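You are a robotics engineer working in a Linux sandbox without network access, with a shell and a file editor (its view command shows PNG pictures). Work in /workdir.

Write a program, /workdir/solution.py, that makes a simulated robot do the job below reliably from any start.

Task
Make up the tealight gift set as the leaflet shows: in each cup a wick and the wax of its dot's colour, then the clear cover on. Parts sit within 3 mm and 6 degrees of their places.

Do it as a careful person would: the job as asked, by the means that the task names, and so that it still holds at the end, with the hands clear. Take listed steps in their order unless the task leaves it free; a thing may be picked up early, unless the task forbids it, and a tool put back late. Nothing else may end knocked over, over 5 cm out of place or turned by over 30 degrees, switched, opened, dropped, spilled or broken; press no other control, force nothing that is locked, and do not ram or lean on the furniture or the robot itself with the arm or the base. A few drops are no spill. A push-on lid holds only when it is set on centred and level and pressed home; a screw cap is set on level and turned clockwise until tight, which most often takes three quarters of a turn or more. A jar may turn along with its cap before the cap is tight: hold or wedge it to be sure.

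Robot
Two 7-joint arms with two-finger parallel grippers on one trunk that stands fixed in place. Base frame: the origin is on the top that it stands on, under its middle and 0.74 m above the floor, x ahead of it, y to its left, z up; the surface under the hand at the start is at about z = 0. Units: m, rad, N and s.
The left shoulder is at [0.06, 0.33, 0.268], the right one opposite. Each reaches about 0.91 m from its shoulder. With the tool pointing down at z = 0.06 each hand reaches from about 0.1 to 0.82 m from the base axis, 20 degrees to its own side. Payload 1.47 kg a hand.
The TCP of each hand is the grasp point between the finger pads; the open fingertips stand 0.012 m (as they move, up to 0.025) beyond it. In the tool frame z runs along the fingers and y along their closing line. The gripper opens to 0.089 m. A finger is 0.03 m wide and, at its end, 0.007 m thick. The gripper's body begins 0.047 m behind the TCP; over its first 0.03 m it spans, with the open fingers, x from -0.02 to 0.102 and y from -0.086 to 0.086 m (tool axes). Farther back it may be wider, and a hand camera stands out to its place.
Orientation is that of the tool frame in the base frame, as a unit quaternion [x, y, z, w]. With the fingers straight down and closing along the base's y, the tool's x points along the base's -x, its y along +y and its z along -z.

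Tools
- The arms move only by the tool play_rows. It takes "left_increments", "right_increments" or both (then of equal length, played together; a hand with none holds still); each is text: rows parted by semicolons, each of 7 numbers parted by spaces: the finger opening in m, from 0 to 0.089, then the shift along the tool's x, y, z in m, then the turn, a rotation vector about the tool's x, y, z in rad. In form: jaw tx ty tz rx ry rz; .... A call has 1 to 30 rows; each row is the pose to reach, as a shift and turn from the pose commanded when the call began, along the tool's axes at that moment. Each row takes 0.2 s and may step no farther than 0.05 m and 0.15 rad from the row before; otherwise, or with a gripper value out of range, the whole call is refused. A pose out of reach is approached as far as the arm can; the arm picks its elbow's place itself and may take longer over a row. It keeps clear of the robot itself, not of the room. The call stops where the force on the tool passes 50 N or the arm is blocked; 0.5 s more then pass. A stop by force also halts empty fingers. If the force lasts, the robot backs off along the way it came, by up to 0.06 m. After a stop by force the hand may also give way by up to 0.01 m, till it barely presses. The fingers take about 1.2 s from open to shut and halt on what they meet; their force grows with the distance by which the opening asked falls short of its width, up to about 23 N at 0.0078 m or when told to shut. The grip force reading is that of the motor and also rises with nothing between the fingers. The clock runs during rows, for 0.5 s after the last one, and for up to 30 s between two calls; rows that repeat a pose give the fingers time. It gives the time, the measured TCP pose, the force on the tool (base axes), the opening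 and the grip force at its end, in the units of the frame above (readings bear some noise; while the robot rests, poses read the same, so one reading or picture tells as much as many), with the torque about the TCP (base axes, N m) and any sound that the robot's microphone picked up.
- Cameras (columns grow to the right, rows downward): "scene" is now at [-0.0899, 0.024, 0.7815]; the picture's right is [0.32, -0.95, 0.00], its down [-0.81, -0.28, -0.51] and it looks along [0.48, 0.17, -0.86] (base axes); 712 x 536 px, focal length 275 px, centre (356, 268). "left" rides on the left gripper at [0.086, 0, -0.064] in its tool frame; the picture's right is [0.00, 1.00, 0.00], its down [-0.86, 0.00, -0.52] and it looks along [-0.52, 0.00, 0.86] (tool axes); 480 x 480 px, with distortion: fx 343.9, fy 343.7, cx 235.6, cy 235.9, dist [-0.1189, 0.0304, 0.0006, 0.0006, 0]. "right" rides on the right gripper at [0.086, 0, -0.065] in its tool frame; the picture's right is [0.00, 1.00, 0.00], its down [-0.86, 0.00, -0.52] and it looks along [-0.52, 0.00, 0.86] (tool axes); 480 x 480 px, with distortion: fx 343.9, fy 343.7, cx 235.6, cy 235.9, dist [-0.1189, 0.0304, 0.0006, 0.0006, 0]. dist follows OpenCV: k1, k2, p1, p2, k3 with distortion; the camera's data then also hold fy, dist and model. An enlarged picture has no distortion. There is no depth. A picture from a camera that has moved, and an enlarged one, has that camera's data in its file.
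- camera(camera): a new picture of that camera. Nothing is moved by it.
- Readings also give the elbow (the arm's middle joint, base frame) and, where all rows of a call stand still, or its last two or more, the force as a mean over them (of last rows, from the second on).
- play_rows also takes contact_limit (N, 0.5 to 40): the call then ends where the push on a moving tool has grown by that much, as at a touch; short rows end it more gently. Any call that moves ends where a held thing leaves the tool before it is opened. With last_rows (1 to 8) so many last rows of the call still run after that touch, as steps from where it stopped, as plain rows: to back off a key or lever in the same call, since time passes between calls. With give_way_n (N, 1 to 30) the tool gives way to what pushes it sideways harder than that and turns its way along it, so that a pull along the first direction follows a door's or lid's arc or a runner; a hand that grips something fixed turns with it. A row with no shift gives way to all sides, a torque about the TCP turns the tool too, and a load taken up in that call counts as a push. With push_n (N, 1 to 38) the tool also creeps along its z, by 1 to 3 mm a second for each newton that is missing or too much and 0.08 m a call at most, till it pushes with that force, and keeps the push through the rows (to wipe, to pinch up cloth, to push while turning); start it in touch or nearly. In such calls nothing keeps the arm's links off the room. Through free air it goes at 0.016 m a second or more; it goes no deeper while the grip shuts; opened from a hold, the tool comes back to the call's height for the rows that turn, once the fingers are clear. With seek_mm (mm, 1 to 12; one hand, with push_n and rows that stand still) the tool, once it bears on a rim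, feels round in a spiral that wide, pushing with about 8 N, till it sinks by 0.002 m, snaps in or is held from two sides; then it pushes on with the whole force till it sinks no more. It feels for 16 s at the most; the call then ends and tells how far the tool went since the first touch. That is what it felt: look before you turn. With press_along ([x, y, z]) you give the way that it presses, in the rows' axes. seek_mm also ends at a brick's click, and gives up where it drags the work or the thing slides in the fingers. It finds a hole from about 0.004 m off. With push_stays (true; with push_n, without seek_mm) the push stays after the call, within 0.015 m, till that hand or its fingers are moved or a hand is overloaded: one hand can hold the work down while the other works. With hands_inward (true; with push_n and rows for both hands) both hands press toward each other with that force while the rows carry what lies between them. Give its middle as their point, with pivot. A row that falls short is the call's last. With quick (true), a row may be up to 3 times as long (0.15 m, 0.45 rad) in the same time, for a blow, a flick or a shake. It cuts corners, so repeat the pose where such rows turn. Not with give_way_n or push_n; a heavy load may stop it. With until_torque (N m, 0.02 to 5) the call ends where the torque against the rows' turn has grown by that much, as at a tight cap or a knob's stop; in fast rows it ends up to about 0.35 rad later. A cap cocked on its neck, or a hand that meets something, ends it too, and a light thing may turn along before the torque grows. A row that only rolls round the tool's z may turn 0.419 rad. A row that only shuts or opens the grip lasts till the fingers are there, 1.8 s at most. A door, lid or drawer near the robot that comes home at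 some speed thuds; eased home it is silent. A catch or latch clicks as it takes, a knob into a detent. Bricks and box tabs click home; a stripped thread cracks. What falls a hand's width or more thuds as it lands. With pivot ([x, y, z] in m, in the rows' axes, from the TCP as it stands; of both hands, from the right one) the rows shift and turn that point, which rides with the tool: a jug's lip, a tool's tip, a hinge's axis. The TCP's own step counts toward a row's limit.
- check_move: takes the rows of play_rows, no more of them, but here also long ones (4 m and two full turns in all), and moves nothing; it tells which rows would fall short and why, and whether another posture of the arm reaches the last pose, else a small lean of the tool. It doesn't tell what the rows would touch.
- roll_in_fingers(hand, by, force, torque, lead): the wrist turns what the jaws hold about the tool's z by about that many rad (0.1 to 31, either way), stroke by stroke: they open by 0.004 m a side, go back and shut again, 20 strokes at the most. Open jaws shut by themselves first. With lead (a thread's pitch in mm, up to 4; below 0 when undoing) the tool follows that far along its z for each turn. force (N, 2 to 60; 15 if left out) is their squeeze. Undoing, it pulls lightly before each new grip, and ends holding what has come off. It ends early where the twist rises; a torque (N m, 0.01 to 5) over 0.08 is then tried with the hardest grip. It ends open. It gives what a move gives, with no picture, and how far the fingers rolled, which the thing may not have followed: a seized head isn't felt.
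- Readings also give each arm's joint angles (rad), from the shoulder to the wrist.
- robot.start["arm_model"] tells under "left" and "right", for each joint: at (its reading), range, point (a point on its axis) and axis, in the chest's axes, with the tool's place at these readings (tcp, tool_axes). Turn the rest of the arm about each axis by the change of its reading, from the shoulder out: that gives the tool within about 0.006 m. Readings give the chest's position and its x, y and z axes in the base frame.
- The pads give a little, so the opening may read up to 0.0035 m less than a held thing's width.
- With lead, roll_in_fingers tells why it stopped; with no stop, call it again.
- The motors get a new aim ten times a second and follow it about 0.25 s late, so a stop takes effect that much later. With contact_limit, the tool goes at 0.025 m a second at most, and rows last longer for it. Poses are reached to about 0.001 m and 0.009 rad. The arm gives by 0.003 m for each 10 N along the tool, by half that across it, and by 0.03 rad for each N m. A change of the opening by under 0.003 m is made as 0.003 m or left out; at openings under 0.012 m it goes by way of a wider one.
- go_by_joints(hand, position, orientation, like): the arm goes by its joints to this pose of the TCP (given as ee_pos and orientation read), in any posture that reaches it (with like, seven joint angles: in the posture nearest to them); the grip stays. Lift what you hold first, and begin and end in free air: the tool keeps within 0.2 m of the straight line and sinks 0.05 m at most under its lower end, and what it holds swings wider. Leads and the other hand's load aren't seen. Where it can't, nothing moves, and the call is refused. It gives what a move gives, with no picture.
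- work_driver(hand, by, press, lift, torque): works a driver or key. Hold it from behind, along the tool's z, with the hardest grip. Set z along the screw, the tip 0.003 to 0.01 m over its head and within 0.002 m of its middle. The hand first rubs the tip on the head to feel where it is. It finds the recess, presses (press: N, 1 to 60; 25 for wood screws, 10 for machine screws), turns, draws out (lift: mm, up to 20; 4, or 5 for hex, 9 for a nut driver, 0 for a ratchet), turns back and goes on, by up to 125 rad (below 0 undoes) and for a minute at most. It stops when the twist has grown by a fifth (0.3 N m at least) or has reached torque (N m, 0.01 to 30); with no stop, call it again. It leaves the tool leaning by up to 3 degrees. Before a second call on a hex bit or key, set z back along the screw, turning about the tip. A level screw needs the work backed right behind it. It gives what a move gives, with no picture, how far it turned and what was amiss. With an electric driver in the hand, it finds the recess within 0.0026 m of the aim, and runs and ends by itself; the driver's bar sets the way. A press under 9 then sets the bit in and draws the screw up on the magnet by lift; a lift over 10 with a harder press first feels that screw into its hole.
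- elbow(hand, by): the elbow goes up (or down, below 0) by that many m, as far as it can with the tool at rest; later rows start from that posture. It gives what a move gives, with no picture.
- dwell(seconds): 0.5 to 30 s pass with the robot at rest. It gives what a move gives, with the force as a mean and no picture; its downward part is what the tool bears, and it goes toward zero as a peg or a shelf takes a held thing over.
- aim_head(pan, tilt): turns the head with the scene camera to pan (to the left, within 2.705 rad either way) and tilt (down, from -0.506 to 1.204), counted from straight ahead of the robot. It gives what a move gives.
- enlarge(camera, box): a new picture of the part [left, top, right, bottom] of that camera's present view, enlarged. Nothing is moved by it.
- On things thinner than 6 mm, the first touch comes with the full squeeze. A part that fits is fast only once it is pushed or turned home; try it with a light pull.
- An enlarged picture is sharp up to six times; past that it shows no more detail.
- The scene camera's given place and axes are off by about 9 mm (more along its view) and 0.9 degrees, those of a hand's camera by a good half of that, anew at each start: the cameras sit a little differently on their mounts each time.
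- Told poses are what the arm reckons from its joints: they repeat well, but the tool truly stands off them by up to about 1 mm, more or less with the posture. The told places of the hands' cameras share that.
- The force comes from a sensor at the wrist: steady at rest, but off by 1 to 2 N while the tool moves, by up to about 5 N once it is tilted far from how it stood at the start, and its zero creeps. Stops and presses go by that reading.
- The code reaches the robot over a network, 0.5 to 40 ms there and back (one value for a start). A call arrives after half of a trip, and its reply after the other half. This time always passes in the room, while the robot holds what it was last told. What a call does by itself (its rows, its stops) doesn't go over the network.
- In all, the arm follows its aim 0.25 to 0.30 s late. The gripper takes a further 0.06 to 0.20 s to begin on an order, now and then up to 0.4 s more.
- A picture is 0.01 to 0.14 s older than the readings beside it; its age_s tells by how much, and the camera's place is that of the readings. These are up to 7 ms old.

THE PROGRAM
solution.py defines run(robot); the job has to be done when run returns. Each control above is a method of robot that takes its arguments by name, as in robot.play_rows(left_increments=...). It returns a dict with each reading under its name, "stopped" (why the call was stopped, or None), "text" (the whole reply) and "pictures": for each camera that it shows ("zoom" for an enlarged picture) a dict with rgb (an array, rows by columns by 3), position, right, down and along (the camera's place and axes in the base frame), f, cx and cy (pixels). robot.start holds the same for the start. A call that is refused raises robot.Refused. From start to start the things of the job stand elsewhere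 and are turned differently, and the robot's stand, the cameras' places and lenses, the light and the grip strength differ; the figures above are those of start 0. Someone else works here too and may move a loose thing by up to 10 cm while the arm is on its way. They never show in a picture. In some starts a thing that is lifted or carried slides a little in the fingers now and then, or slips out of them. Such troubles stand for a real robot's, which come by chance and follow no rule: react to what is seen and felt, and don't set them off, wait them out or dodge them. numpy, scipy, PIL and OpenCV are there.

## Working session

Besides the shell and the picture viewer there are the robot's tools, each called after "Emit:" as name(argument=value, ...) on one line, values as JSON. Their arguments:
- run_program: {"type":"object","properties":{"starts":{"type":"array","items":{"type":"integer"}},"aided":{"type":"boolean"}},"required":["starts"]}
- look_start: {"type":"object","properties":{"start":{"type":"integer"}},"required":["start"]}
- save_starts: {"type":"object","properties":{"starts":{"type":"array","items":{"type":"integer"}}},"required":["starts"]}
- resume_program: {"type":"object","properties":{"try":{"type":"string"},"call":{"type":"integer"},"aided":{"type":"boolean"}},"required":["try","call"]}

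Start 0 reads:
clock: 0.0
left_ee_pos: [0.3877, 0.253, 0.3511]
left_orientation: [0.0, 1.0, -0.001, 0.001]
left_wrist_force: [0.0, 0.0, 0.0]
left_torque: [0.0, 0.0, 0.0]
left_grip_width: 0.089
left_grip_force: 0.1
left_joint angles: [1.447, -0.813, -0.771, 2.103, -0.534, 1.669, -2.342]
left_elbow: [0.0729, 0.5201, 0.497]
right_ee_pos: [0.5127, -0.0583, 0.2668]
right_orientation: [-0.001, 1.0, 0.0, 0.0]
right_wrist_force: [0.0, 0.0, 0.0]
right_torque: [0.0, 0.0, 0.0]
right_grip_width: 0.089
right_grip_force: 0.1
right_joint angles: [0.087, 0.195, 0.499, 1.716, -0.098, 1.255, -2.532]
right_elbow: [0.1599, -0.296, 0.5459]
chest position: [-0.0001, -0.0001, 0.268]
chest axes: [[1.0, 0.0004, 0.0], [-0.0004, 1.0, 0.0], [0.0, 0.0, 1.0]]
head pan, tilt: [0.33, 1.033]
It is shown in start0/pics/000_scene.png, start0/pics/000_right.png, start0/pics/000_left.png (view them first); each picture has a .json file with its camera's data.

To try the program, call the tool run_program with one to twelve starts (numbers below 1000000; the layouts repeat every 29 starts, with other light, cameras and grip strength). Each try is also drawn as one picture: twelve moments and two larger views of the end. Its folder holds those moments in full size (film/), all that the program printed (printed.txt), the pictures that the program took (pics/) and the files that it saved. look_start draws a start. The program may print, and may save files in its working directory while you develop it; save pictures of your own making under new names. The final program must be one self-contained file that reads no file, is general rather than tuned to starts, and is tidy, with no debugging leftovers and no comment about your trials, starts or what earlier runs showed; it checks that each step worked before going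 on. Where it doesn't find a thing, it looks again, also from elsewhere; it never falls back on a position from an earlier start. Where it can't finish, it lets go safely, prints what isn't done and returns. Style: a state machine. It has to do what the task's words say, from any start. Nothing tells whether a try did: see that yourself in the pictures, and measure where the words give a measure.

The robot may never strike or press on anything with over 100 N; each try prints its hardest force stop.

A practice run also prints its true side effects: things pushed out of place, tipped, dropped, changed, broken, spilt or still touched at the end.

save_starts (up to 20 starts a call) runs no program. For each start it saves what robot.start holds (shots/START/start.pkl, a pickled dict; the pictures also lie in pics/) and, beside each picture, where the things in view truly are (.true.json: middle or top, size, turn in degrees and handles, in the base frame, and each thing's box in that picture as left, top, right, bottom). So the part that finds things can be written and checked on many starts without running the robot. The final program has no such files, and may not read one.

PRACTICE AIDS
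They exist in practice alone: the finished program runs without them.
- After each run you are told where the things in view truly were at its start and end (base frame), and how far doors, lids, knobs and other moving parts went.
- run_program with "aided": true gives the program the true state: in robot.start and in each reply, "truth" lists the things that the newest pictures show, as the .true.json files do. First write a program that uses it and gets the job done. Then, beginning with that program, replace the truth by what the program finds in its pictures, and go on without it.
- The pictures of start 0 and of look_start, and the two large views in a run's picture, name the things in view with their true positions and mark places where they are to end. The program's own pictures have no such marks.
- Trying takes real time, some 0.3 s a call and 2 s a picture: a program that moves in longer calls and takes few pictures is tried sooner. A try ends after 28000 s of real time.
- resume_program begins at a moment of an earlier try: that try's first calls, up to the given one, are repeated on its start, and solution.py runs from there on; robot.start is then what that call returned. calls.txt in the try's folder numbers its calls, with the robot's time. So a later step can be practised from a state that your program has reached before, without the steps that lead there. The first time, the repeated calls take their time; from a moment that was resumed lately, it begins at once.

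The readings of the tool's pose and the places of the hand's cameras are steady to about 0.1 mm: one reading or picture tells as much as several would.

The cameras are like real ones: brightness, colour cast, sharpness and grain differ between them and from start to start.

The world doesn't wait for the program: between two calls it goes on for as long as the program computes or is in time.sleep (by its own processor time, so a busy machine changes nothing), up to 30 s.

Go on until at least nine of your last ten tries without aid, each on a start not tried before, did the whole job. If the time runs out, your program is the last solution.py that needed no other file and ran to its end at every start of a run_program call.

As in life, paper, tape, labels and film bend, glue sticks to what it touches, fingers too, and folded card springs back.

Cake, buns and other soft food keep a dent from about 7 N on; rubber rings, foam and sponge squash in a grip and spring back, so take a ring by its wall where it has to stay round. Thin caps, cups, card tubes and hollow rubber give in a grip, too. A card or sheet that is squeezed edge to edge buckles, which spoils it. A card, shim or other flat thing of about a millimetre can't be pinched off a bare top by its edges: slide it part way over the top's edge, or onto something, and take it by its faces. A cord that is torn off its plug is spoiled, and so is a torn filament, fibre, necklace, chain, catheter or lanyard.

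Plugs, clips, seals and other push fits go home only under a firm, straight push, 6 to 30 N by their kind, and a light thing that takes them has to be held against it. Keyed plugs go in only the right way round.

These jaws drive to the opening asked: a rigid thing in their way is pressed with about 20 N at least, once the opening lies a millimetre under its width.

```bash
cd /workdir; ls -laR . | head -50; cat start0/pics/*.json; nproc; free -g; python3 -c "import cv2, scipy, numpy; print(cv2.__version__, scipy.__version__, numpy.__version__)"
```

```text
.:
total 16
drwxr-xr-x  4 agent agent 4096 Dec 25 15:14 .
drwxr-xr-x 22 root  root  4096 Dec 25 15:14 ..
drwxr-xr-x  2 agent agent 4096 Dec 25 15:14 pics
drwxr-xr-x  3 agent agent 4096 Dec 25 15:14 start0

./pics:
total 8
drwxr-xr-x 2 agent agent 4096 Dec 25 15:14 .
drwxr-xr-x 4 agent agent 4096 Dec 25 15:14 ..

./start0:
total 12
drwxr-xr-x 3 agent agent 4096 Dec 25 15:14 .
drwxr-xr-x 4 agent agent 4096 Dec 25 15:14 ..
drwxr-xr-x 2 agent agent 4096 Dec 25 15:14 pics

./start0/pics:
total 1232
drwxr-xr-x 2 agent agent   4096 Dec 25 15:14 .
drwxr-xr-x 3 agent agent   4096 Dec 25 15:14 ..
-rw-r--r-- 1 agent agent    275 Jan  1  1970 000_left.json
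-rw-r--r-- 1 agent agent 343810 Jan  1  1970 000_left.png
-rw-r--r-- 1 agent agent    273 Jan  1  1970 000_right.json
-rw-r--r-- 1 agent agent 295945 Jan  1  1970 000_right.png
-rw-r--r-- 1 agent agent    197 Jan  1  1970 000_scene.json
-rw-r--r-- 1 agent agent 594161 Jan  1  1970 000_scene.png
{"position": [0.3029, 0.2546, 0.4145], "right": [-0.0015, 1.0, -0.0019], "down": [0.8551, 0.0023, 0.5184], "along": [0.5184, -0.0009, -0.8551], "f": 343.9, "cx": 235.6, "cy": 235.9, "fy": 343.7, "dist": [-0.1189, 0.0304, 0.0006, 0.0006, 0], "model": "radial", "age_s": 0.044}{"position": [0.4262, -0.0577, 0.3322], "right": [-0.0018, 1.0, 0.0001], "down": [0.8562, 0.0015, 0.5167], "along": [0.5167, 0.001, -0.8562], "f": 343.9, "cx": 235.6, "cy": 235.9, "fy": 343.7, "dist": [-0.1189, 0.0304, 0.0006, 0.0006, 0], "model": "radial", "age_s": 0.053}{"position": [-0.0899, 0.024, 0.7815], "right": [0.3246, -0.9459, 0.0], "down": [-0.8127, -0.2789, -0.5116], "along": [0.4839, 0.166, -0.8592], "f": 275.2, "cx": 356.0, "cy": 268.0, "age_s": 0.033}2
               total        used        free      shared  buff/cache   available
Mem:               3           0           3           0           0           3
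Swap:              0           0           0
4.12.0 1.16.1 2.3.5
```

View /workdir/start0/pics/000_scene.png

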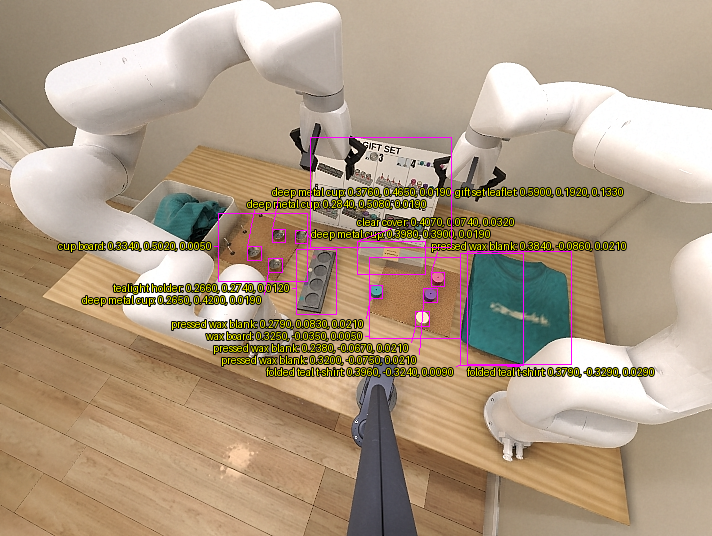

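View /workdir/start0/pics/000_right.png

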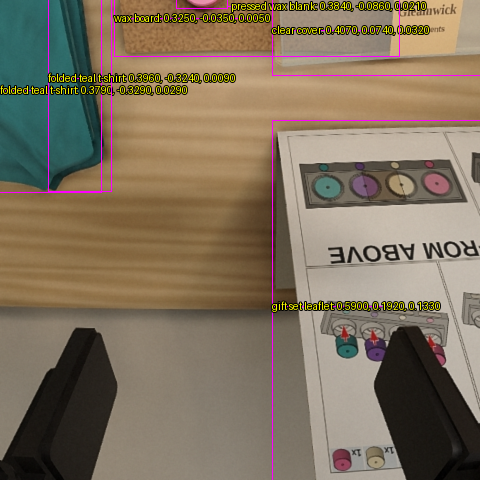

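View /workdir/start0/pics/000_left.png

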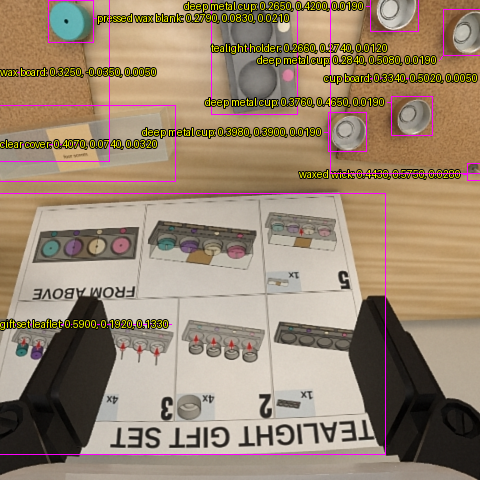

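Emit:
save_starts(starts=[0,1,2,3,4,5,6,7,8,9,10,11,12,13,14,15,16,17,18,19])

```text
shots/0: start.pkl, pics/000_scene.true.json, pics/000_right.true.json, pics/000_left.true.json
shots/1: start.pkl, pics/000_scene.true.json, pics/000_right.true.json, pics/000_left.true.json
shots/2: start.pkl, pics/000_scene.true.json, pics/000_right.true.json, pics/000_left.true.json
shots/3: start.pkl, pics/000_scene.true.json, pics/000_right.true.json, pics/000_left.true.json
shots/4: start.pkl, pics/000_scene.true.json, pics/000_right.true.json, pics/000_left.true.json
shots/5: start.pkl, pics/000_scene.true.json, pics/000_right.true.json, pics/000_left.true.json
shots/6: start.pkl, pics/000_scene.true.json, pics/000_right.true.json, pics/000_left.true.json
shots/7: start.pkl, pics/000_scene.true.json, pics/000_right.true.json, pics/000_left.true.json
shots/8: start.pkl, pics/000_scene.true.json, pics/000_right.true.json, pics/000_left.true.json
shots/9: start.pkl, pics/000_scene.true.json, pics/000_right.true.json, pics/000_left.true.json
shots/10: start.pkl, pics/000_scene.true.json, pics/000_right.true.json, pics/000_left.true.json
shots/11: start.pkl, pics/000_scene.true.json, pics/000_right.true.json, pics/000_left.true.json
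shots/12: start.pkl, pics/000_scene.true.json, pics/000_right.true.json, pics/000_left.true.json
shots/13: start.pkl, pics/000_scene.true.json, pics/000_right.true.json, pics/000_left.true.json
shots/14: start.pkl, pics/000_scene.true.json, pics/000_right.true.json, pics/000_left.true.json
shots/15: start.pkl, pics/000_scene.true.json, pics/000_right.true.json, pics/000_left.true.json
shots/16: start.pkl, pics/000_scene.true.json, pics/000_right.true.json, pics/000_left.true.json
shots/17: start.pkl, pics/000_scene.true.json, pics/000_right.true.json, pics/000_left.true.json
shots/18: start.pkl, pics/000_scene.true.json, pics/000_right.true.json, pics/000_left.true.json
shots/19: start.pkl, pics/000_scene.true.json, pics/000_right.true.json, pics/000_left.true.json
```

```bash
cd /workdir; ls -R shots/0; cat shots/0/pics/000_scene.true.json; echo; cat shots/0/pics/000_left.true.json; python3 -c "
import pickle
s=pickle.load(open('shots/0/start.pkl','rb'))
for k,v in s.items():
    if k!='pictures': print(k, repr(v))
for k,v in s['pictures'].items():
    print(k,{a:(b if a!='rgb' else b.shape) for a,b in v.items()})
"
```

```text
shots/0:
pics
start.pkl

shots/0/pics:
000_left.json
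000_left.png
000_left.true.json
000_right.json
000_right.png
000_right.true.json
000_scene.json
000_scene.png
000_scene.true.json
{"time_s": 0.0, "things": [{"name": "tealight holder", "centre": [0.266, 0.274, 0.012], "size": [0.22, 0.074, 0.024], "yaw": -171.0, "tilt": 0, "foot_top_z": [0.0, 0.024], "box": [296, 249, 336, 314]}, {"name": "deep metal cup", "centre": [0.265, 0.42, 0.019], "size": [0.041, 0.041, 0.019], "yaw": -14.0, "tilt": 0, "foot_top_z": [0.009, 0.028], "box": [268, 258, 282, 272]}, {"name": "pressed wax blank", "centre": [0.384, -0.086, 0.021], "size": [0.036, 0.036, 0.024], "yaw": -100.0, "tilt": 0, "foot_top_z": [0.009, 0.033], "box": [431, 272, 444, 286]}, {"name": "deep metal cup", "centre": [0.284, 0.508, 0.019], "size": [0.041, 0.041, 0.019], "yaw": 86.0, "tilt": 0, "foot_top_z": [0.009, 0.028], "box": [247, 246, 261, 260]}, {"name": "pressed wax blank", "centre": [0.238, -0.067, 0.021], "size": [0.036, 0.036, 0.024], "yaw": 110.0, "tilt": 0, "foot_top_z": [0.009, 0.033], "box": [415, 311, 429, 326]}, {"name": "deep metal cup", "centre": [0.398, 0.39, 0.019], "size": [0.041, 0.041, 0.019], "yaw": -88.0, "tilt": 0, "foot_top_z": [0.009, 0.028], "box": [295, 230, 307, 243]}, {"name": "waxed wick", "centre": [0.443, 0.575, 0.028], "size": [0.015, 0.014, 0.038], "yaw": -38.0, "tilt": 0, "foot_top_z": [0.009, 0.047]}, {"name": "pressed wax blank", "centre": [0.32, -0.075, 0.021], "size": [0.036, 0.036, 0.024], "yaw": 90.0, "tilt": 0, "foot_top_z": [0.009, 0.033], "box": [423, 288, 437, 302]}, {"name": "deep metal cup", "centre": [0.376, 0.465, 0.019], "size": [0.041, 0.041, 0.019], "yaw": -48.0, "tilt": 0, "foot_top_z": [0.009, 0.028], "box": [272, 229, 285, 242]}, {"name": "pressed wax blank", "centre": [0.279, 0.083, 0.021], "size": [0.036, 0.036,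 0.024], "yaw": -61.0, "tilt": 0, "foot_top_z": [0.009, 0.033], "box": [370, 285, 382, 298]}, {"name": "clear cover", "centre": [0.407, 0.074, 0.032], "size": [0.209, 0.053, 0.046], "yaw": 96.0, "tilt": 0, "foot_top_z": [0.009, 0.055], "box": [357, 241, 425, 274]}, {"name": "gift set leaflet", "centre": [0.59, 0.192, 0.133], "size": [0.42, 0.193, 0.265], "yaw": -87.0, "tilt": 0, "foot_top_z": [0.0, 0.265], "box": [310, 137, 451, 247]}, {"name": "wax board", "centre": [0.325, -0.035, 0.005], "size": [0.24, 0.22, 0.009], "yaw": -90.0, "tilt": 0, "foot_top_z": [0.0, 0.009], "box": [369, 257, 460, 338]}, {"name": "folded teal t-shirt", "centre": [0.379, -0.329, 0.029], "size": [0.286, 0.372, 0.02], "yaw": -89.0, "tilt": 0, "foot_top_z": [0.02, 0.039], "box": [467, 251, 571, 364]}, {"name": "folded teal t-shirt", "centre": [0.396, -0.324, 0.009], "size": [0.286, 0.372, 0.02], "yaw": -91.0, "tilt": 0, "foot_top_z": [-0.004, 0.022], "box": [460, 253, 523, 365]}, {"name": "cup board", "centre": [0.334, 0.502, 0.005], "size": [0.22, 0.22, 0.009], "yaw": -94.0, "tilt": 0, "foot_top_z": [0.0, 0.009], "box": [218, 213, 307, 281]}]}
{"time_s": 0.0, "things": [{"name": "tealight holder", "centre": [0.266, 0.274, 0.012], "size": [0.22, 0.074, 0.024], "yaw": -171.0, "tilt": 0, "foot_top_z": [0.0, 0.024], "box": [211, -20, 297, 114]}, {"name": "deep metal cup", "centre": [0.265, 0.42, 0.019], "size": [0.041, 0.041, 0.019], "yaw": -14.0, "tilt": 0, "foot_top_z": [0.009, 0.028], "box": [370, -16, 418, 31]}, {"name": "pressed wax blank", "centre": [0.384, -0.086, 0.021], "size": [0.036, 0.036, 0.024], "yaw": -100.0, "tilt": 0, "foot_top_z": [0.009, 0.033]}, {"name": "deep metal cup", "centre": [0.284, 0.508, 0.019], "size": [0.041, 0.041, 0.019], "yaw": 86.0, "tilt": 0, "foot_top_z": [0.009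, 0.028], "box": [443, 9, 486, 55]}, {"name": "pressed wax blank", "centre": [0.238, -0.067, 0.021], "size": [0.036, 0.036, 0.024], "yaw": 110.0, "tilt": 0, "foot_top_z": [0.009, 0.033]}, {"name": "deep metal cup", "centre": [0.398, 0.39, 0.019], "size": [0.041, 0.041, 0.019], "yaw": -88.0, "tilt": 0, "foot_top_z": [0.009, 0.028], "box": [328, 112, 366, 151]}, {"name": "waxed wick", "centre": [0.443, 0.575, 0.028], "size": [0.015, 0.014, 0.038], "yaw": -38.0, "tilt": 0, "foot_top_z": [0.009, 0.047], "box": [467, 163, 491, 180]}, {"name": "pressed wax blank", "centre": [0.32, -0.075, 0.021], "size": [0.036, 0.036, 0.024], "yaw": 90.0, "tilt": 0, "foot_top_z": [0.009, 0.033]}, {"name": "deep metal cup", "centre": [0.376, 0.465, 0.019], "size": [0.041, 0.041, 0.019], "yaw": -48.0, "tilt": 0, "foot_top_z": [0.009, 0.028], "box": [391, 96, 432, 135]}, {"name": "pressed wax blank", "centre": [0.279, 0.083, 0.021], "size": [0.036, 0.036, 0.024], "yaw": -61.0, "tilt": 0, "foot_top_z": [0.009, 0.033], "box": [48, 0, 93, 42]}, {"name": "clear cover", "centre": [0.407, 0.074, 0.032], "size": [0.209, 0.053, 0.046], "yaw": 96.0, "tilt": 0, "foot_top_z": [0.009, 0.055], "box": [-18, 105, 175, 181]}, {"name": "gift set leaflet", "centre": [0.59, 0.192, 0.133], "size": [0.42, 0.193, 0.265], "yaw": -87.0, "tilt": 0, "foot_top_z": [0.0, 0.265], "box": [-20, 193, 385, 454]}, {"name": "wax board", "centre": [0.325, -0.035, 0.005], "size": [0.24, 0.22, 0.009], "yaw": -90.0, "tilt": 0, "foot_top_z": [0.0, 0.009], "box": [-19, -16, 109, 161]}, {"name": "folded teal t-shirt", "centre": [0.379, -0.329, 0.029], "size": [0.286, 0.372, 0.02], "yaw": -89.0, "tilt": 0, "foot_top_z": [0.02, 0.039]}, {"name": "folded teal t-shirt", "centre": [0.396, -0.324, 0.009], "size": [0.286, 0.372, 0.02], "yaw":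 -91.0, "tilt": 0, "foot_top_z": [-0.004, 0.022]}, {"name": "cup board", "centre": [0.334, 0.502, 0.005], "size": [0.22, 0.22, 0.009], "yaw": -94.0, "tilt": 0, "foot_top_z": [0.0, 0.009], "box": [330, -18, 491, 173]}]}stopped None
text 'clock: 0.0\nleft_ee_pos: [0.3877, 0.253, 0.3511]\nleft_orientation: [0.0, 1.0, -0.001, 0.001]\nleft_wrist_force: [0.0, 0.0, 0.0]\nleft_torque: [0.0, 0.0, 0.0]\nleft_grip_width: 0.089\nleft_grip_force: 0.1\nleft_joint angles: [1.447, -0.813, -0.771, 2.103, -0.534, 1.669, -2.342]\nleft_elbow: [0.0729, 0.5201, 0.497]\nright_ee_pos: [0.5127, -0.0583, 0.2668]\nright_orientation: [-0.001, 1.0, 0.0, 0.0]\nright_wrist_force: [0.0, 0.0, 0.0]\nright_torque: [0.0, 0.0, 0.0]\nright_grip_width: 0.089\nright_grip_force: 0.1\nright_joint angles: [0.087, 0.195, 0.499, 1.716, -0.098, 1.255, -2.532]\nright_elbow: [0.1599, -0.296, 0.5459]\nchest position: [-0.0001, -0.0001, 0.268]\nchest axes: [[1.0, 0.0004, 0.0], [-0.0004, 1.0, 0.0], [0.0, 0.0, 1.0]]\nhead pan, tilt: [0.33, 1.033]'
clock 0.0
left_ee_pos [0.3877, 0.253, 0.3511]
left_orientation [0.0, 1.0, -0.001, 0.001]
left_wrist_force [0.0, 0.0, 0.0]
left_torque [0.0, 0.0, 0.0]
left_grip_width 0.089
left_grip_force 0.1
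left_joint angles [1.447, -0.813, -0.771, 2.103, -0.534, 1.669, -2.342]
left_elbow [0.0729, 0.5201, 0.497]
right_ee_pos [0.5127, -0.0583, 0.2668]
right_orientation [-0.001, 1.0, 0.0, 0.0]
right_wrist_force [0.0, 0.0, 0.0]
right_torque [0.0, 0.0, 0.0]
right_grip_width 0.089
right_grip_force 0.1
right_joint angles [0.087, 0.195, 0.499, 1.716, -0.098, 1.255, -2.532]
right_elbow [0.1599, -0.296, 0.5459]
chest position [-0.0001, -0.0001, 0.268]
chest axes [[1.0, 0.0004, 0.0], [-0.0004, 1.0, 0.0], [0.0, 0.0, 1.0]]
head pan, tilt [0.33, 1.033]
arm_model {'left': {'at': [1.44723, -0.81315, -0.77056, 2.1026, -0.53372, 1.66888, -2.34188], 'range': [[-3.05433, 3.05433], [-2.02458, 2.05949], [-3.05433, 3.05433], [-0.05236, 3.15905], [-3.05433, 3.05433], [-1.65806, 3.10669], [-3.05433, 3.05433]], 'point': [[0.06, 0.33, 0.0], [0.06, 0.33, 0.0], [0.0338, 0.5412, 0.2014], [0.0732, 0.52, 0.2288], [0.3344, 0.308, 0.3296], [0.3344, 0.308, 0.3296], [0.3875, 0.2533, 0.2328]], 'axis': [[0.0, 0.0, -1.0], [0.9924, 0.1233, 0.0], [0.0895, -0.7209, -0.6873], [0.653, 0.5635, -0.506], [-0.6936, 0.7133, -0.1006], [0.717, 0.6971, 0.0003], [-0.0021, 0.0017, 1.0]], 'slides': [False, False, False, False, False, False, False], 'tcp': [0.3879, 0.2531, 0.083], 'tool_axes': [[-1.0, -0.0003, -0.0021], [-0.0003, 1.0, -0.0017], [0.0021, -0.0017, -1.0]]}, 'right': {'at': [0.08744, 0.19565, 0.49986, 1.71531, -0.09844, 1.25524, -2.5323], 'range': [[-3.05433, 3.05433], [-2.02458, 2.05949], [-3.05433, 3.05433], [-0.05236, 3.15905], [-3.05433, 3.05433], [-1.65806, 3.10669], [-3.05433, 3.05433]], 'point': [[0.06, -0.33, 0.0], [0.06, -0.33, 0.0], [0.1167, -0.325, 0.2874], [0.1596, -0.296, 0.2785], [0.4504, -0.102, 0.2456], [0.4504, -0.102, 0.2456], [0.5128, -0.0585, 0.1486]], 'axis': [[0.0, 0.0, 1.0], [-0.0874, 0.9962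, 0.0], [0.1937, 0.017, 0.9809], [-0.5451, 0.8332, 0.0932], [0.7793, 0.5445, -0.3102], [-0.5728, 0.8197, -0.0003], [0.0003, -0.0001, -1.0]], 'slides': [False, False, False, False, False, False, False], 'tcp': [0.5128, -0.0585, -0.0012], 'tool_axes': [[-1.0, -0.0006, -0.0003], [-0.0006, 1.0, -0.0001], [0.0003, -0.0001, -1.0]]}}
scene {'position': array([-0.0899,  0.024 ,  0.7815]), 'right': array([ 0.3246, -0.9459,  0.    ]), 'down': array([-0.8127, -0.2789, -0.5116]), 'along': array([ 0.4839,  0.166 , -0.8592]), 'f': 275.2, 'cx': 356.0, 'cy': 268.0, 'age_s': 0.033, 'rgb': (536, 712, 3)}
right {'position': array([ 0.4262, -0.0577,  0.3322]), 'right': array([-1.8e-03,  1.0e+00,  1.0e-04]), 'down': array([0.8562, 0.0015, 0.5167]), 'along': array([ 0.5167,  0.001 , -0.8562]), 'f': 343.9, 'cx': 235.6, 'cy': 235.9, 'fy': 343.7, 'dist': array([-0.1189,  0.0304,  0.0006,  0.0006,  0.    ]), 'model': 'radial', 'age_s': 0.053, 'rgb': (480, 480, 3)}
left {'position': array([0.3029, 0.2546, 0.4145]), 'right': array([-0.0015,  1.    , -0.0019]), 'down': array([0.8551, 0.0023, 0.5184]), 'along': array([ 0.5184, -0.0009, -0.8551]), 'f': 343.9, 'cx': 235.6, 'cy': 235.9, 'fy': 343.7, 'dist': array([-0.1189,  0.0304,  0.0006,  0.0006,  0.    ]), 'model': 'radial', 'age_s': 0.044, 'rgb': (480, 480, 3)}
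```

Emit:
save_starts(starts=[20,21,22,23,24,25,26,27,28])

```text
shots/20: start.pkl, pics/000_scene.true.json, pics/000_right.true.json, pics/000_left.true.json
shots/21: start.pkl, pics/000_scene.true.json, pics/000_right.true.json, pics/000_left.true.json
shots/22: start.pkl, pics/000_scene.true.json, pics/000_right.true.json, pics/000_left.true.json
shots/23: start.pkl, pics/000_scene.true.json, pics/000_right.true.json, pics/000_left.true.json
shots/24: start.pkl, pics/000_scene.true.json, pics/000_right.true.json, pics/000_left.true.json
shots/25: start.pkl, pics/000_scene.true.json, pics/000_right.true.json, pics/000_left.true.json
shots/26: start.pkl, pics/000_scene.true.json, pics/000_right.true.json, pics/000_left.true.json
shots/27: start.pkl, pics/000_scene.true.json, pics/000_right.true.json, pics/000_left.true.json
shots/28: start.pkl, pics/000_scene.true.json, pics/000_right.true.json, pics/000_left.true.json
```

```bash
cd /workdir; mkdir -p dev; cat > dev/summ.py <<'E'
import json,pickle,glob,os,sys
for s in range(29):
    d=f'shots/{s}'
    if not os.path.exists(d): continue
    st=pickle.load(open(d+'/start.pkl','rb'))
    th={}
    for c in ['scene','left','right']:
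        for t in json.load(open(f'{d}/pics/000_{c}.true.json'))['things']:
            th[(t['name'],tuple(t['centre']))]=t
    print('---',s,st['left_ee_pos'],st['right_ee_pos'],st['head pan, tilt'],st['chest position'])
    names=sorted(set(k[0] for k in th))
    for n in names:
        L=[t for k,t in th.items() if k[0]==n]
        if n in('deep metal cup','pressed wax blank','waxed wick'):
            print('  ',n,L[0]['size'],L[0]['foot_top_z'],[t['centre'][:2] for t in L])
        else:
            for t in L: print('  ',n,t['centre'],t['size'],t['yaw'],t['foot_top_z'],t['tilt'] or '')
E
python3 dev/summ.py | head -150
```

```text
--- 0 [0.3877, 0.253, 0.3511] [0.5127, -0.0583, 0.2668] [0.33, 1.033] [-0.0001, -0.0001, 0.268]
   clear cover [0.407, 0.074, 0.032] [0.209, 0.053, 0.046] 96.0 [0.009, 0.055] 
   cup board [0.334, 0.502, 0.005] [0.22, 0.22, 0.009] -94.0 [0.0, 0.009] 
   deep metal cup [0.041, 0.041, 0.019] [0.009, 0.028] [[0.265, 0.42], [0.284, 0.508], [0.398, 0.39], [0.376, 0.465]]
   folded teal t-shirt [0.379, -0.329, 0.029] [0.286, 0.372, 0.02] -89.0 [0.02, 0.039] 
   folded teal t-shirt [0.396, -0.324, 0.009] [0.286, 0.372, 0.02] -91.0 [-0.004, 0.022] 
   gift set leaflet [0.59, 0.192, 0.133] [0.42, 0.193, 0.265] -87.0 [0.0, 0.265] 
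   pressed wax blank [0.036, 0.036, 0.024] [0.009, 0.033] [[0.384, -0.086], [0.238, -0.067], [0.32, -0.075], [0.279, 0.083]]
   tealight holder [0.266, 0.274, 0.012] [0.22, 0.074, 0.024] -171.0 [0.0, 0.024] 
   wax board [0.325, -0.035, 0.005] [0.24, 0.22, 0.009] -90.0 [0.0, 0.009] 
   waxed wick [0.015, 0.014, 0.038] [0.009, 0.047] [[0.443, 0.575]]
--- 1 [0.441, 0.1404, 0.2563] [0.3886, -0.2514, 0.2992] [0.211, 1.079] [-0.0002, -0.0001, 0.2681]
   clear cover [0.401, -0.185, 0.032] [0.209, 0.053, 0.046] -90.0 [0.009, 0.055] 
   cup board [0.325, 0.345, 0.005] [0.22, 0.22, 0.009] -90.0 [0.0, 0.009] 
   deep metal cup [0.041, 0.041, 0.019] [0.009, 0.028] [[0.252, 0.238], [0.244, 0.363], [0.344, 0.371], [0.416, 0.342]]
   folded teal t-shirt [0.379, -0.479, 0.029] [0.286, 0.372, 0.02] -89.0 [0.02, 0.039] 
   folded teal t-shirt [0.396, -0.474, 0.009] [0.286, 0.372, 0.02] -91.0 [-0.004, 0.022] 
   gift set leaflet [0.606, 0.092, 0.133] [0.42, 0.193, 0.265] -89.0 [0.0, 0.265] 
   pressed wax blank [0.036, 0.036, 0.024] [0.009, 0.033] [[0.261, -0.175], [0.316, -0.208], [0.299, -0.057], [0.387, -0.03]]
   tealight holder [0.248, 0.122, 0.012] [0.22, 0.074, 0.024] -6.0 [0.0, 0.024] 
   wax board [0.325, -0.185, 0.005] [0.24, 0.22, 0.009] -90.0 [0.0, 0.009] 
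   waxed wick [0.015, 0.014, 0.038] [-0.008, 0.017] [[0.467, 0.295]]
--- 2 [0.4163, 0.2018, 0.284] [0.3809, -0.0874, 0.3173] [0.295, 1.084] [0.0, -0.0001, 0.268]
   clear cover [0.401, -0.085, 0.032] [0.209, 0.053, 0.046] -90.0 [0.009, 0.055] 
   cup board [0.325, 0.445, 0.005] [0.22, 0.22, 0.009] -90.0 [0.0, 0.009] 
   deep metal cup [0.041, 0.041, 0.019] [0.009, 0.028] [[0.232, 0.367], [0.353, 0.307], [0.313, 0.378], [0.365, 0.448]]
   folded teal t-shirt [0.379, -0.379, 0.029] [0.286, 0.372, 0.02] -89.0 [0.02, 0.039] 
   folded teal t-shirt [0.396, -0.374, 0.009] [0.286, 0.372, 0.02] -91.0 [-0.004, 0.022] 
   gift set leaflet [0.589, 0.257, 0.133] [0.42, 0.193, 0.265] -88.0 [0.0, 0.265] 
   pressed wax blank [0.036, 0.036, 0.024] [0.009, 0.033] [[0.268, -0.055], [0.266, 0.012], [0.32, -0.125], [0.434, 0.054]]
   tealight holder [0.25, 0.185, 0.012] [0.22, 0.074, 0.024] 105.0 [0.0, 0.024] 
   wax board [0.325, -0.085, 0.005] [0.24, 0.22, 0.009] -90.0 [0.0, 0.009] 
--- 3 [0.455, 0.0843, 0.2729] [0.3723, -0.2751, 0.3209] [0.188, 1.068] [0.0002, 0.0001, 0.268]
   clear cover [0.399, -0.18, 0.032] [0.209, 0.053, 0.046] -90.0 [0.009, 0.055] 
   cup board [0.325, 0.345, 0.005] [0.22, 0.22, 0.009] -90.0 [0.0, 0.009] 
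   deep metal cup [0.041, 0.041, 0.019] [0.009, 0.028] [[0.397, 0.35], [0.235, 0.247], [0.221, 0.376], [0.428, 0.23]]
   folded teal t-shirt [0.379, -0.479, 0.029] [0.286, 0.372, 0.02] -89.0 [0.02, 0.039] 
   folded teal t-shirt [0.396, -0.474, 0.009] [0.286, 0.372, 0.02] -91.0 [-0.004, 0.022] 
   gift set leaflet [0.592, 0.108, 0.133] [0.42, 0.193, 0.265] -97.0 [0.0, 0.265] 
   pressed wax blank [0.036, 0.036, 0.024] [0.009, 0.033] [[0.328, -0.13], [0.241, -0.202], [0.318, -0.221], [0.226, -0.08]]
   tealight holder [0.29, 0.075, 0.012] [0.22, 0.074, 0.024] -159.0 [0.0, 0.024] 
   wax board [0.323, -0.181, 0.005] [0.24, 0.22, 0.009] -90.0 [0.0, 0.009] 
--- 4 [0.4175, 0.1997, 0.3162] [0.3782, -0.1006, 0.2916] [0.332, 1.021] [0.0, -0.0001, 0.268]
   clear cover [0.401, -0.085, 0.032] [0.209, 0.053, 0.046] -90.0 [0.009, 0.055] 
   cup board [0.325, 0.445, 0.005] [0.22, 0.22, 0.009] -90.0 [0.0, 0.009] 
   deep metal cup [0.041, 0.041, 0.019] [0.009, 0.028] [[0.287, 0.348], [0.333, 0.461], [0.413, 0.303], [0.403, 0.435]]
   folded teal t-shirt [0.379, -0.379, 0.029] [0.286, 0.372, 0.02] -89.0 [0.02, 0.039] 
   folded teal t-shirt [0.396, -0.374, 0.009] [0.286, 0.372, 0.02] -91.0 [-0.004, 0.022] 
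   gift set leaflet [0.596, 0.112, 0.133] [0.42, 0.193, 0.265] -89.0 [0.0, 0.265] 
   pressed wax blank [0.036, 0.036, 0.024] [0.009, 0.033] [[0.242, -0.031], [0.257, -0.103], [0.32, -0.125], [0.326, 0.046]]
   tealight holder [0.278, 0.197, 0.012] [0.22, 0.074, 0.024] -90.0 [0.0, 0.024] 
   wax board [0.325, -0.085, 0.005] [0.24, 0.22, 0.009] -90.0 [0.0, 0.009] 
--- 5 [0.4257, 0.1815, 0.2862] [0.4501, -0.1079, 0.2599] [0.489, 0.991] [0.0001, 0.0001, 0.2676]
   clear cover [0.401, -0.085, 0.032] [0.209, 0.053, 0.046] -90.0 [0.009, 0.055] 
   cup board [0.325, 0.445, 0.005] [0.22, 0.22, 0.009] -90.0 [0.0, 0.009] 
   deep metal cup [0.041, 0.041, 0.019] [0.0, 0.019] [[0.272, 0.308], [0.421, 0.302], [0.244, 0.393], [0.355, 0.458]]
   folded teal t-shirt [0.379, -0.379, 0.029] [0.286, 0.372, 0.02] -89.0 [0.02, 0.039] 
   folded teal t-shirt [0.396, -0.374, 0.009] [0.286, 0.372, 0.02] -91.0 [-0.004, 0.022] 
   gift set leaflet [0.59, 0.233, 0.133] [0.42, 0.193, 0.265] -97.0 [0.0, 0.265] 
   pressed wax blank [0.036, 0.036, 0.024] [0.009, 0.033] [[0.322, -0.066], [0.288, 0.043], [0.259, -0.119], [0.26, -0.054]]
   tealight holder [0.323, 0.173, 0.012] [0.22, 0.074, 0.024] 159.0 [0.0, 0.024] 
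   wax board [0.325, -0.085, 0.005] [0.24, 0.22, 0.009] -90.0 [0.0, 0.009] 
   waxed wick [0.015, 0.014, 0.038] [-0.008, 0.017] [[0.466, 0.396]]
--- 6 [0.4048, 0.2239, 0.2788] [0.4566, -0.0758, 0.2783] [0.319, 1.042] [0.0001, -0.0001, 0.268]
   clear cover [0.401, -0.085, 0.032] [0.209, 0.053, 0.046] -90.0 [0.009, 0.055] 
   cup board [0.325, 0.445, 0.005] [0.22, 0.22, 0.009] -90.0 [0.0, 0.009] 
   deep metal cup [0.041, 0.041, 0.019] [0.009, 0.028] [[0.217, 0.348], [0.434, 0.438], [0.395, 0.347], [0.333, 0.444]]
   folded teal t-shirt [0.379, -0.379, 0.029] [0.286, 0.372, 0.02] -89.0 [0.02, 0.039] 
   folded teal t-shirt [0.396, -0.374, 0.009] [0.286, 0.372, 0.02] -91.0 [-0.004, 0.022] 
   gift set leaflet [0.579, 0.136, 0.133] [0.42, 0.193, 0.265] -93.0 [0.0, 0.265] 
   pressed wax blank [0.036, 0.036, 0.024] [0.009, 0.033] [[0.238, -0.054], [0.25, -0.125], [0.323, 0.045], [0.223, 0.017]]
   tealight holder [0.31, 0.192, 0.012] [0.22, 0.074, 0.024] -161.0 [0.0, 0.024] 
   wax board [0.325, -0.085, 0.005] [0.24, 0.22, 0.009] -90.0 [0.0, 0.009] 
--- 7 [0.4771, 0.3868, 0.2753] [0.3872, -0.0584, 0.3262] [0.304, 1.059] [-0.0, 0.0, 0.268]
   clear cover [0.401, -0.085, 0.032] [0.209, 0.053, 0.046] -90.0 [0.009, 0.055] 
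   cup board [0.325, 0.445, 0.005] [0.22, 0.22, 0.009] -90.0 [0.0, 0.009] 
   deep metal cup [0.041, 0.041, 0.019] [0.009, 0.028] [[0.343, 0.396], [0.365, 0.464], [0.428, 0.343]]
   folded teal t-shirt [0.379, -0.379, 0.029] [0.286, 0.372, 0.02] -89.0 [0.02, 0.039] 
   gift set leaflet [0.593, 0.113, 0.133] [0.42, 0.193, 0.265] -85.0 [0.0, 0.265] 
   pressed wax blank [0.036, 0.036, 0.024] [0.0, 0.024] [[0.238, 0.075], [0.313, 0.016], [0.316, -0.08], [0.237, -0.081]]Traceback (most recent call last):
  File "/workdir/dev/summ.py", line 17, in <module>
    for t in L: print('  ',n,t['centre'],t['size'],t['yaw'],t['foot_top_z'],t['tilt'] or '')
                                         ~^^^^^^^^
KeyError: 'size'
```

```bash
cd /workdir; cat > dev/summ.py <<'E'
import json,pickle,glob,os,sys
for s in range(29):
    d=f'shots/{s}'
    if not os.path.exists(d): continue
    st=pickle.load(open(d+'/start.pkl','rb'))
    th={}
    for c in ['scene','left','right']:
        for t in json.load(open(f'{d}/pics/000_{c}.true.json'))['things']:
            if 'size' not in t: print('   ??',t); continue
            th[(t['name'],tuple(t['centre']))]=t
    names=sorted(set(k[0] for k in th))
    out=[]
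    for n in names:
        L=[t for k,t in th.items() if k[0]==n]
        if n in('deep metal cup','pressed wax blank','waxed wick'):
            out.append(f"{n.split()[-1]}:"+' '.join(f"({t['centre'][0]},{t['centre'][1]},z{t['foot_top_z'][0]}{',T%d'%t['tilt'] if t['tilt'] else ''})" for t in L if t['foot_top_z'][0]!=0.009 or t['tilt'] or 'wick' in n))
        elif 'shirt' in n: pass
        else:
            for t in L: out.append(f"{n.replace('tealight ','').replace('gift set ','').replace('clear ','')}:{t['centre'][:2]} {t['yaw']:.0f}"+(f" z{t['foot_top_z']}" if 'cover' in n and t['foot_top_z'][0]!=0.009 else ''))
    print(s,' | '.join(out))
E
python3 dev/summ.py | cut -c1-420
```

```text
0 cover:[0.407, 0.074] 96 | cup board:[0.334, 0.502] -94 | cup: | leaflet:[0.59, 0.192] -87 | blank: | holder:[0.266, 0.274] -171 | wax board:[0.325, -0.035] -90 | wick:(0.443,0.575,z0.009)
1 cover:[0.401, -0.185] -90 | cup board:[0.325, 0.345] -90 | cup: | leaflet:[0.606, 0.092] -89 | blank:(0.299,-0.057,z-0.004,T28) (0.387,-0.03,z0.0) | holder:[0.248, 0.122] -6 | wax board:[0.325, -0.185] -90 | wick:(0.467,0.295,z-0.008,T99)
2 cover:[0.401, -0.085] -90 | cup board:[0.325, 0.445] -90 | cup:(0.353,0.307,z0.0) | leaflet:[0.589, 0.257] -88 | blank:(0.434,0.054,z-0.002,T16) | holder:[0.25, 0.185] 105 | wax board:[0.325, -0.085] -90
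3 cover:[0.399, -0.18] -90 | cup board:[0.325, 0.345] -90 | cup:(0.428,0.23,z-0.003,T26) | leaflet:[0.592, 0.108] -97 | blank: | holder:[0.29, 0.075] -159 | wax board:[0.323, -0.181] -90
4 cover:[0.401, -0.085] -90 | cup board:[0.325, 0.445] -90 | cup:(0.413,0.303,z0.0) | leaflet:[0.596, 0.112] -89 | blank:(0.326,0.046,z-0.002,T22) | holder:[0.278, 0.197] -90 | wax board:[0.325, -0.085] -90
5 cover:[0.401, -0.085] -90 | cup board:[0.325, 0.445] -90 | cup:(0.272,0.308,z0.0) (0.421,0.302,z0.0) | leaflet:[0.59, 0.233] -97 | blank:(0.288,0.043,z-0.003,T29) | holder:[0.323, 0.173] 159 | wax board:[0.325, -0.085] -90 | wick:(0.466,0.396,z-0.008,T99)
6 cover:[0.401, -0.085] -90 | cup board:[0.325, 0.445] -90 | cup: | leaflet:[0.579, 0.136] -93 | blank:(0.323,0.045,z-0.001,T23) | holder:[0.31, 0.192] -161 | wax board:[0.325, -0.085] -90
   ?? {'name': 'teal t-shirt', 'centre': [0.323, 0.734, 0.05], 'corners': [[0.236, 0.648, 0.071], [0.419, 0.631, 0.02], [0.404, 0.829, 0.009], [0.278, 0.852, 0.014]], 'top_z': 0.145, 'own_corners': [[0.423, 0.691, 0.006], [0.39, 0.709, 0.005], [0.42, 0.774, 0.035], [0.42, 0.759, 0.008]], 'lies_open': 0.12, 'neck': [0.265, 0.756, 0.082], 'box': [123, 197, 210, 231]}
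   ?? {'name': 'teal t-shirt', 'centre': [0.323, 0.734, 0.05], 'corners': [[0.236, 0.648, 0.071], [0.419, 0.631, 0.02], [0.404, 0.829, 0.009], [0.278, 0.852, 0.014]], 'top_z': 0.145, 'own_corners': [[0.423, 0.691, 0.006], [0.39, 0.709, 0.005], [0.42, 0.774, 0.035], [0.42, 0.759, 0.008]], 'lies_open': 0.12, 'neck': [0.265, 0.756, 0.082]}
   ?? {'name': 'teal t-shirt', 'centre': [0.323, 0.734, 0.05], 'corners': [[0.236, 0.648, 0.071], [0.419, 0.631, 0.02], [0.404, 0.829, 0.009], [0.278, 0.852, 0.014]], 'top_z': 0.145, 'own_corners': [[0.423, 0.691, 0.006], [0.39, 0.709, 0.005], [0.42, 0.774, 0.035], [0.42, 0.759, 0.008]], 'lies_open': 0.12, 'neck': [0.265, 0.756, 0.082]}
7 cover:[0.401, -0.085] -90 | cup board:[0.325, 0.445] -90 | cup: | leaflet:[0.593, 0.113] -85 | blank:(0.238,0.075,z0.0) | holder:[0.248, 0.232] 162 | wax board:[0.325, -0.085] -90 | wick:(0.413,0.554,z0.009) (0.445,0.484,z0.0)
8 cover:[0.401, -0.085] -90 | cup board:[0.329, 0.454] -95 | cup:(0.377,0.302,z0.0) | leaflet:[0.584, 0.196] -89 | blank: | holder:[0.343, 0.151] 42 | wax board:[0.325, -0.085] -90 | wick:(0.441,0.34,z0.0)
9 cover:[0.406, -0.21] 2 | cup board:[0.325, 0.345] -90 | cup:(0.385,0.208,z0.0) | leaflet:[0.594, 0.114] -97 | blank:(0.322,-0.035,z-0.003,T22) (0.431,-0.042,z-0.001,T22) | holder:[0.297, 0.11] -93 | wax board:[0.337, -0.167] -93
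   ?? {'name': 'teal t-shirt', 'centre': [0.273, 0.784, 0.05], 'corners': [[0.186, 0.698, 0.071], [0.369, 0.681, 0.02], [0.354, 0.879, 0.009], [0.228, 0.902, 0.014]], 'top_z': 0.145, 'own_corners': [[0.373, 0.741, 0.006], [0.34, 0.759, 0.005], [0.37, 0.824, 0.035], [0.37, 0.809, 0.008]], 'lies_open': 0.12, 'neck': [0.215, 0.806, 0.082], 'box': [125, 225, 158, 261]}
   ?? {'name': 'teal t-shirt', 'centre': [0.273, 0.784, 0.05], 'corners': [[0.186, 0.698, 0.071], [0.369, 0.681, 0.02], [0.354, 0.879, 0.009], [0.228, 0.902, 0.014]], 'top_z': 0.145, 'own_corners': [[0.373, 0.741, 0.006], [0.34, 0.759, 0.005], [0.37, 0.824, 0.035], [0.37, 0.809, 0.008]], 'lies_open': 0.12, 'neck': [0.215, 0.806, 0.082], 'box': [198, 175, 387, 325]}
   ?? {'name': 'teal t-shirt', 'centre': [0.273, 0.784, 0.05], 'corners': [[0.186, 0.698, 0.071], [0.369, 0.681, 0.02], [0.354, 0.879, 0.009], [0.228, 0.902, 0.014]], 'top_z': 0.145, 'own_corners': [[0.373, 0.741, 0.006], [0.34, 0.759, 0.005], [0.37, 0.824, 0.035], [0.37, 0.809, 0.008]], 'lies_open': 0.12, 'neck': [0.215, 0.806, 0.082]}
10 cover:[0.35, -0.026] -90 | cup:(0.167,0.378,z-0.004,T24) | blank: | holder:[0.193, 0.194] 167 | washing basket:[0.27, 0.79] -90 | wick:(0.359,0.571,z0.009) (0.375,0.613,z0.0) (0.22,0.6,z0.009) (0.255,0.625,z-0.002,T50)
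11 cover:[0.34, 0.047] 89 | cup:(0.37,0.374,z-0.003,T20) | leaflet:[0.537, 0.282] -96 | blank:(0.262,0.093,z-0.001,T29) | holder:[0.244, 0.238] -84 | wick:(0.422,0.462,z-0.006,T99) (0.39,0.554,z0.009) (0.394,0.588,z0.009)
12 cover:[0.401, -0.085] -90 | cup board:[0.325, 0.445] -90 | cup: | leaflet:[0.61, 0.177] -89 | blank:(0.307,0.043,z-0.003,T29) | holder:[0.344, 0.185] 131 | wax board:[0.325, -0.085] -90
13 cover:[0.35, -0.077] -88 | cup board:[0.264, 0.448] -87 | cup:(0.253,0.329,z-0.002,T23) | leaflet:[0.532, 0.15] -94 | blank:(0.171,0.048,z-0.004,T24) (0.248,0.048,z-0.004,T29) | holder:[0.212, 0.187] 18 | wick:(0.394,0.536,z0.0) (0.391,0.419,z0.0)
14 cover:[0.407, -0.054] -89 | cup board:[0.325, 0.445] -90 | cup:(0.406,0.325,z-0.001,T20) | leaflet:[0.563, 0.199] -92 | blank:(0.305,0.064,z0.0) | holder:[0.286, 0.203] 164 | wax board:[0.325, -0.085] -90 | wick:(0.37,0.531,z0.009) (0.47,0.466,z-0.008,T99)
15 cover:[0.412, 0.02] -90 | cup board:[0.323, 0.56] -89 | cup:(0.387,0.4,z0.0) | leaflet:[0.608, 0.354] -88 | blank:(0.345,0.158,z-0.001,T17) | holder:[0.338, 0.289] 164 | wax board:[0.336, 0.021] -90 | wick:(0.376,0.662,z0.009) (0.338,0.65,z0.009) (0.421,0.637,z0.009)
16 cover:[0.404, -0.04] -87 | cup board:[0.325, 0.445] -90 | cup:(0.369,0.311,z0.0) | leaflet:[0.585, 0.172] -93 | blank: | holder:[0.329, 0.188] 23 | wax board:[0.325, -0.085] -90 | wick:(0.541,0.526,z0.0)
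17 cover:[0.425, -0.122] -15 | cup board:[0.333, 0.451] -90 | cup: | leaflet:[0.577, 0.158] -91 | blank: | holder:[0.276, 0.21] -37 | wax board:[0.326, -0.078] -93 | wick:(0.436,0.332,z0.0)
18 cover:[0.399, -0.066] -86 | cup board:[0.325, 0.445] -90 | cup: | leaflet:[0.571, 0.209] -94 | blank: | holder:[0.31, 0.187] -44 | wax board:[0.324, -0.071] -86 | wick:(0.465,0.5,z-0.008,T99)
19 cover:[0.397, -0.03] -90 | cup board:[0.319, 0.497] -85 | cup:(0.411,0.389,z-0.004,T26) | leaflet:[0.586, 0.306] -94 | blank:(0.346,0.118,z0.0) (0.259,0.106,z-0.002,T18) | holder:[0.302, 0.269] 165 | wax board:[0.321, -0.03] -90 | wick:(0.295,0.602,z0.009) (0.347,0.603,z0.009) (0.316,0.563,z0.009)
20 cover:[0.407, -0.082] -91 | cup board:[0.317, 0.448] -88 | cup:(0.366,0.303,z0.0) | leaflet:[0.577, 0.212] -91 | blank: | holder:[0.288, 0.164] -170 | wax board:[0.331, -0.081] -91 | wick:(0.254,0.542,z0.009)
21 cover:[0.351, -0.035] -90 | cup board:[0.272, 0.503] -89 | cup: | leaflet:[0.545, 0.165] -95 | blank:(0.327,0.119,z0.0) | holder:[0.252, 0.283] 2 | wick:(0.254,0.603,z0.009) (0.335,0.609,z0.009) (0.301,0.611,z0.009)
22 cover:[0.351, -0.135] -90 | cup board:[0.275, 0.395] -90 | cup:(0.243,0.28,z-0.003,T27) (0.335,0.272,z-0.001,T18) | leaflet:[0.546, 0.134] -93 | blank:(0.347,0.02,z0.0) (0.172,-0.003,z-0.003,T20) (0.278,0.004,z0.0) | holder:[0.208, 0.141] 179 | wax board:[0.275, -0.135] -90 | wick:(0.394,0.31,z0.0)
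23 cover:[0.401, -0.135] -90 | cup board:[0.326, 0.4] -83 | cup: | leaflet:[0.594, 0.126] -84 | blank: | holder:[0.265, 0.143] -86 | wax board:[0.325, -0.135] -90
   ?? {'name': 'teal t-shirt', 'centre': [0.323, 0.784, 0.05], 'corners': [[0.236, 0.698, 0.071], [0.418, 0.682, 0.02], [0.404, 0.879, 0.009], [0.277, 0.902, 0.014]], 'top_z': 0.145, 'own_corners': [[0.422, 0.741, 0.006], [0.39, 0.76, 0.005], [0.42, 0.824, 0.035], [0.42, 0.809, 0.008]], 'lies_open': 0.12, 'neck': [0.264, 0.806, 0.082], 'box': [178, 182, 196, 202]}
   ?? {'name': 'teal t-shirt', 'centre': [0.323, 0.784, 0.05], 'corners': [[0.236, 0.698, 0.071], [0.418, 0.682, 0.02], [0.404, 0.879, 0.009], [0.277, 0.902, 0.014]], 'top_z': 0.145, 'own_corners': [[0.422, 0.741, 0.006], [0.39, 0.76, 0.005], [0.42, 0.824, 0.035], [0.42, 0.809, 0.008]], 'lies_open': 0.12, 'neck': [0.264, 0.806, 0.082], 'box': [195, 227, 366, 354]}
   ?? {'name': 'teal t-shirt', 'centre': [0.323, 0.784, 0.05], 'corners': [[0.236, 0.698, 0.071], [0.418, 0.682, 0.02], [0.404, 0.879, 0.009], [0.277, 0.902, 0.014]], 'top_z': 0.145, 'own_corners': [[0.422, 0.741, 0.006], [0.39, 0.76, 0.005], [0.42, 0.824, 0.035], [0.42, 0.809, 0.008]], 'lies_open': 0.12, 'neck': [0.264, 0.806, 0.082]}
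24 cover:[0.401, -0.035] -90 | cup: | blank:(0.215,0.115,z0.0) | holder:[0.323, 0.299] -177 | wax board:[0.325, -0.035] -90 | wick:(0.375,0.62,z-0.009,T99) (0.21,0.627,z-0.002,T42) (0.333,0.604,z0.0) (0.405,0.56,z0.009)
25 cover:[0.351, -0.185] -90 | cup:(0.375,0.212,z0.0) | leaflet:[0.556, 0.106] -86 | blank:(0.16,-0.072,z-0.003,T30) | holder:[0.233, 0.089] -99 | wax board:[0.275, -0.185] -90
26 cover:[0.407, -0.062] -91 | cup board:[0.338, 0.356] -93 | cup: | leaflet:[0.582, 0.016] -87 | blank: | holder:[0.278, 0.145] -165 | wax board:[0.335, -0.178] -93
   ?? {'name': 'teal t-shirt', 'centre': [0.323, 0.784, 0.05], 'corners': [[0.236, 0.698, 0.071], [0.419, 0.681, 0.02], [0.404, 0.879, 0.009], [0.278, 0.902, 0.014]], 'top_z': 0.145, 'own_corners': [[0.423, 0.741, 0.006], [0.39, 0.759, 0.005], [0.42, 0.824, 0.035], [0.42, 0.809, 0.008]], 'lies_open': 0.12, 'neck': [0.265, 0.806, 0.082], 'box': [111, 214, 131, 230]}
   ?? {'name': 'teal t-shirt', 'centre': [0.323, 0.784, 0.05], 'corners': [[0.236, 0.698, 0.071], [0.419, 0.681, 0.02], [0.404, 0.879, 0.009], [0.278, 0.902, 0.014]], 'top_z': 0.145, 'own_corners': [[0.423, 0.741, 0.006], [0.39, 0.759, 0.005], [0.42, 0.824, 0.035], [0.42, 0.809, 0.008]], 'lies_open': 0.12, 'neck': [0.265, 0.806, 0.082], 'box': [235, 82, 459, 287]}
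   ?? {'name': 'teal t-shirt', 'centre': [0.323, 0.784, 0.05], 'corners': [[0.236, 0.698, 0.071], [0.419, 0.681, 0.02], [0.404, 0.879, 0.009], [0.278, 0.902, 0.014]], 'top_z': 0.145, 'own_corners': [[0.423, 0.741, 0.006], [0.39, 0.759, 0.005], [0.42, 0.824, 0.035], [0.42, 0.809, 0.008]], 'lies_open': 0.12, 'neck': [0.265, 0.806, 0.082]}
27 cover:[0.401, -0.035] -90 | cup: | blank: | holder:[0.276, 0.268] -17 | washing basket:[0.32, 0.79] -90 | wick:(0.374,0.593,z0.009) (0.439,0.452,z0.0) (0.341,0.584,z0.009) (0.411,0.615,z0.009)
28 cover:[0.397, -0.175] -93 | cup:(0.254,0.231,z-0.002,T28) | leaflet:[0.594, 0.058] -89 | blank: | holder:[0.247, 0.05] 175 | wick:(0.261,0.424,z0.009) (0.207,0.431,z0.0) (0.271,0.454,z0.009)
```

```bash
cd /workdir; python3 - <<'E'
import pickle, cv2, numpy as np
ims=[]
for s in range(0,12):
    st=pickle.load(open(f'shots/{s}/start.pkl','rb'))
    im=st['pictures']['scene']['rgb'][100:380,130:630]
    im=im.copy(); cv2.putText(im,str(s),(5,25),0,0.8,(255,0,0),2)
    ims.append(im)
M=np.vstack([np.hstack(ims[i:i+3]) for i in range(0,12,3)])
cv2.imwrite('dev/m.png',M[...,::-1])
E
```

```text
(no output)
```

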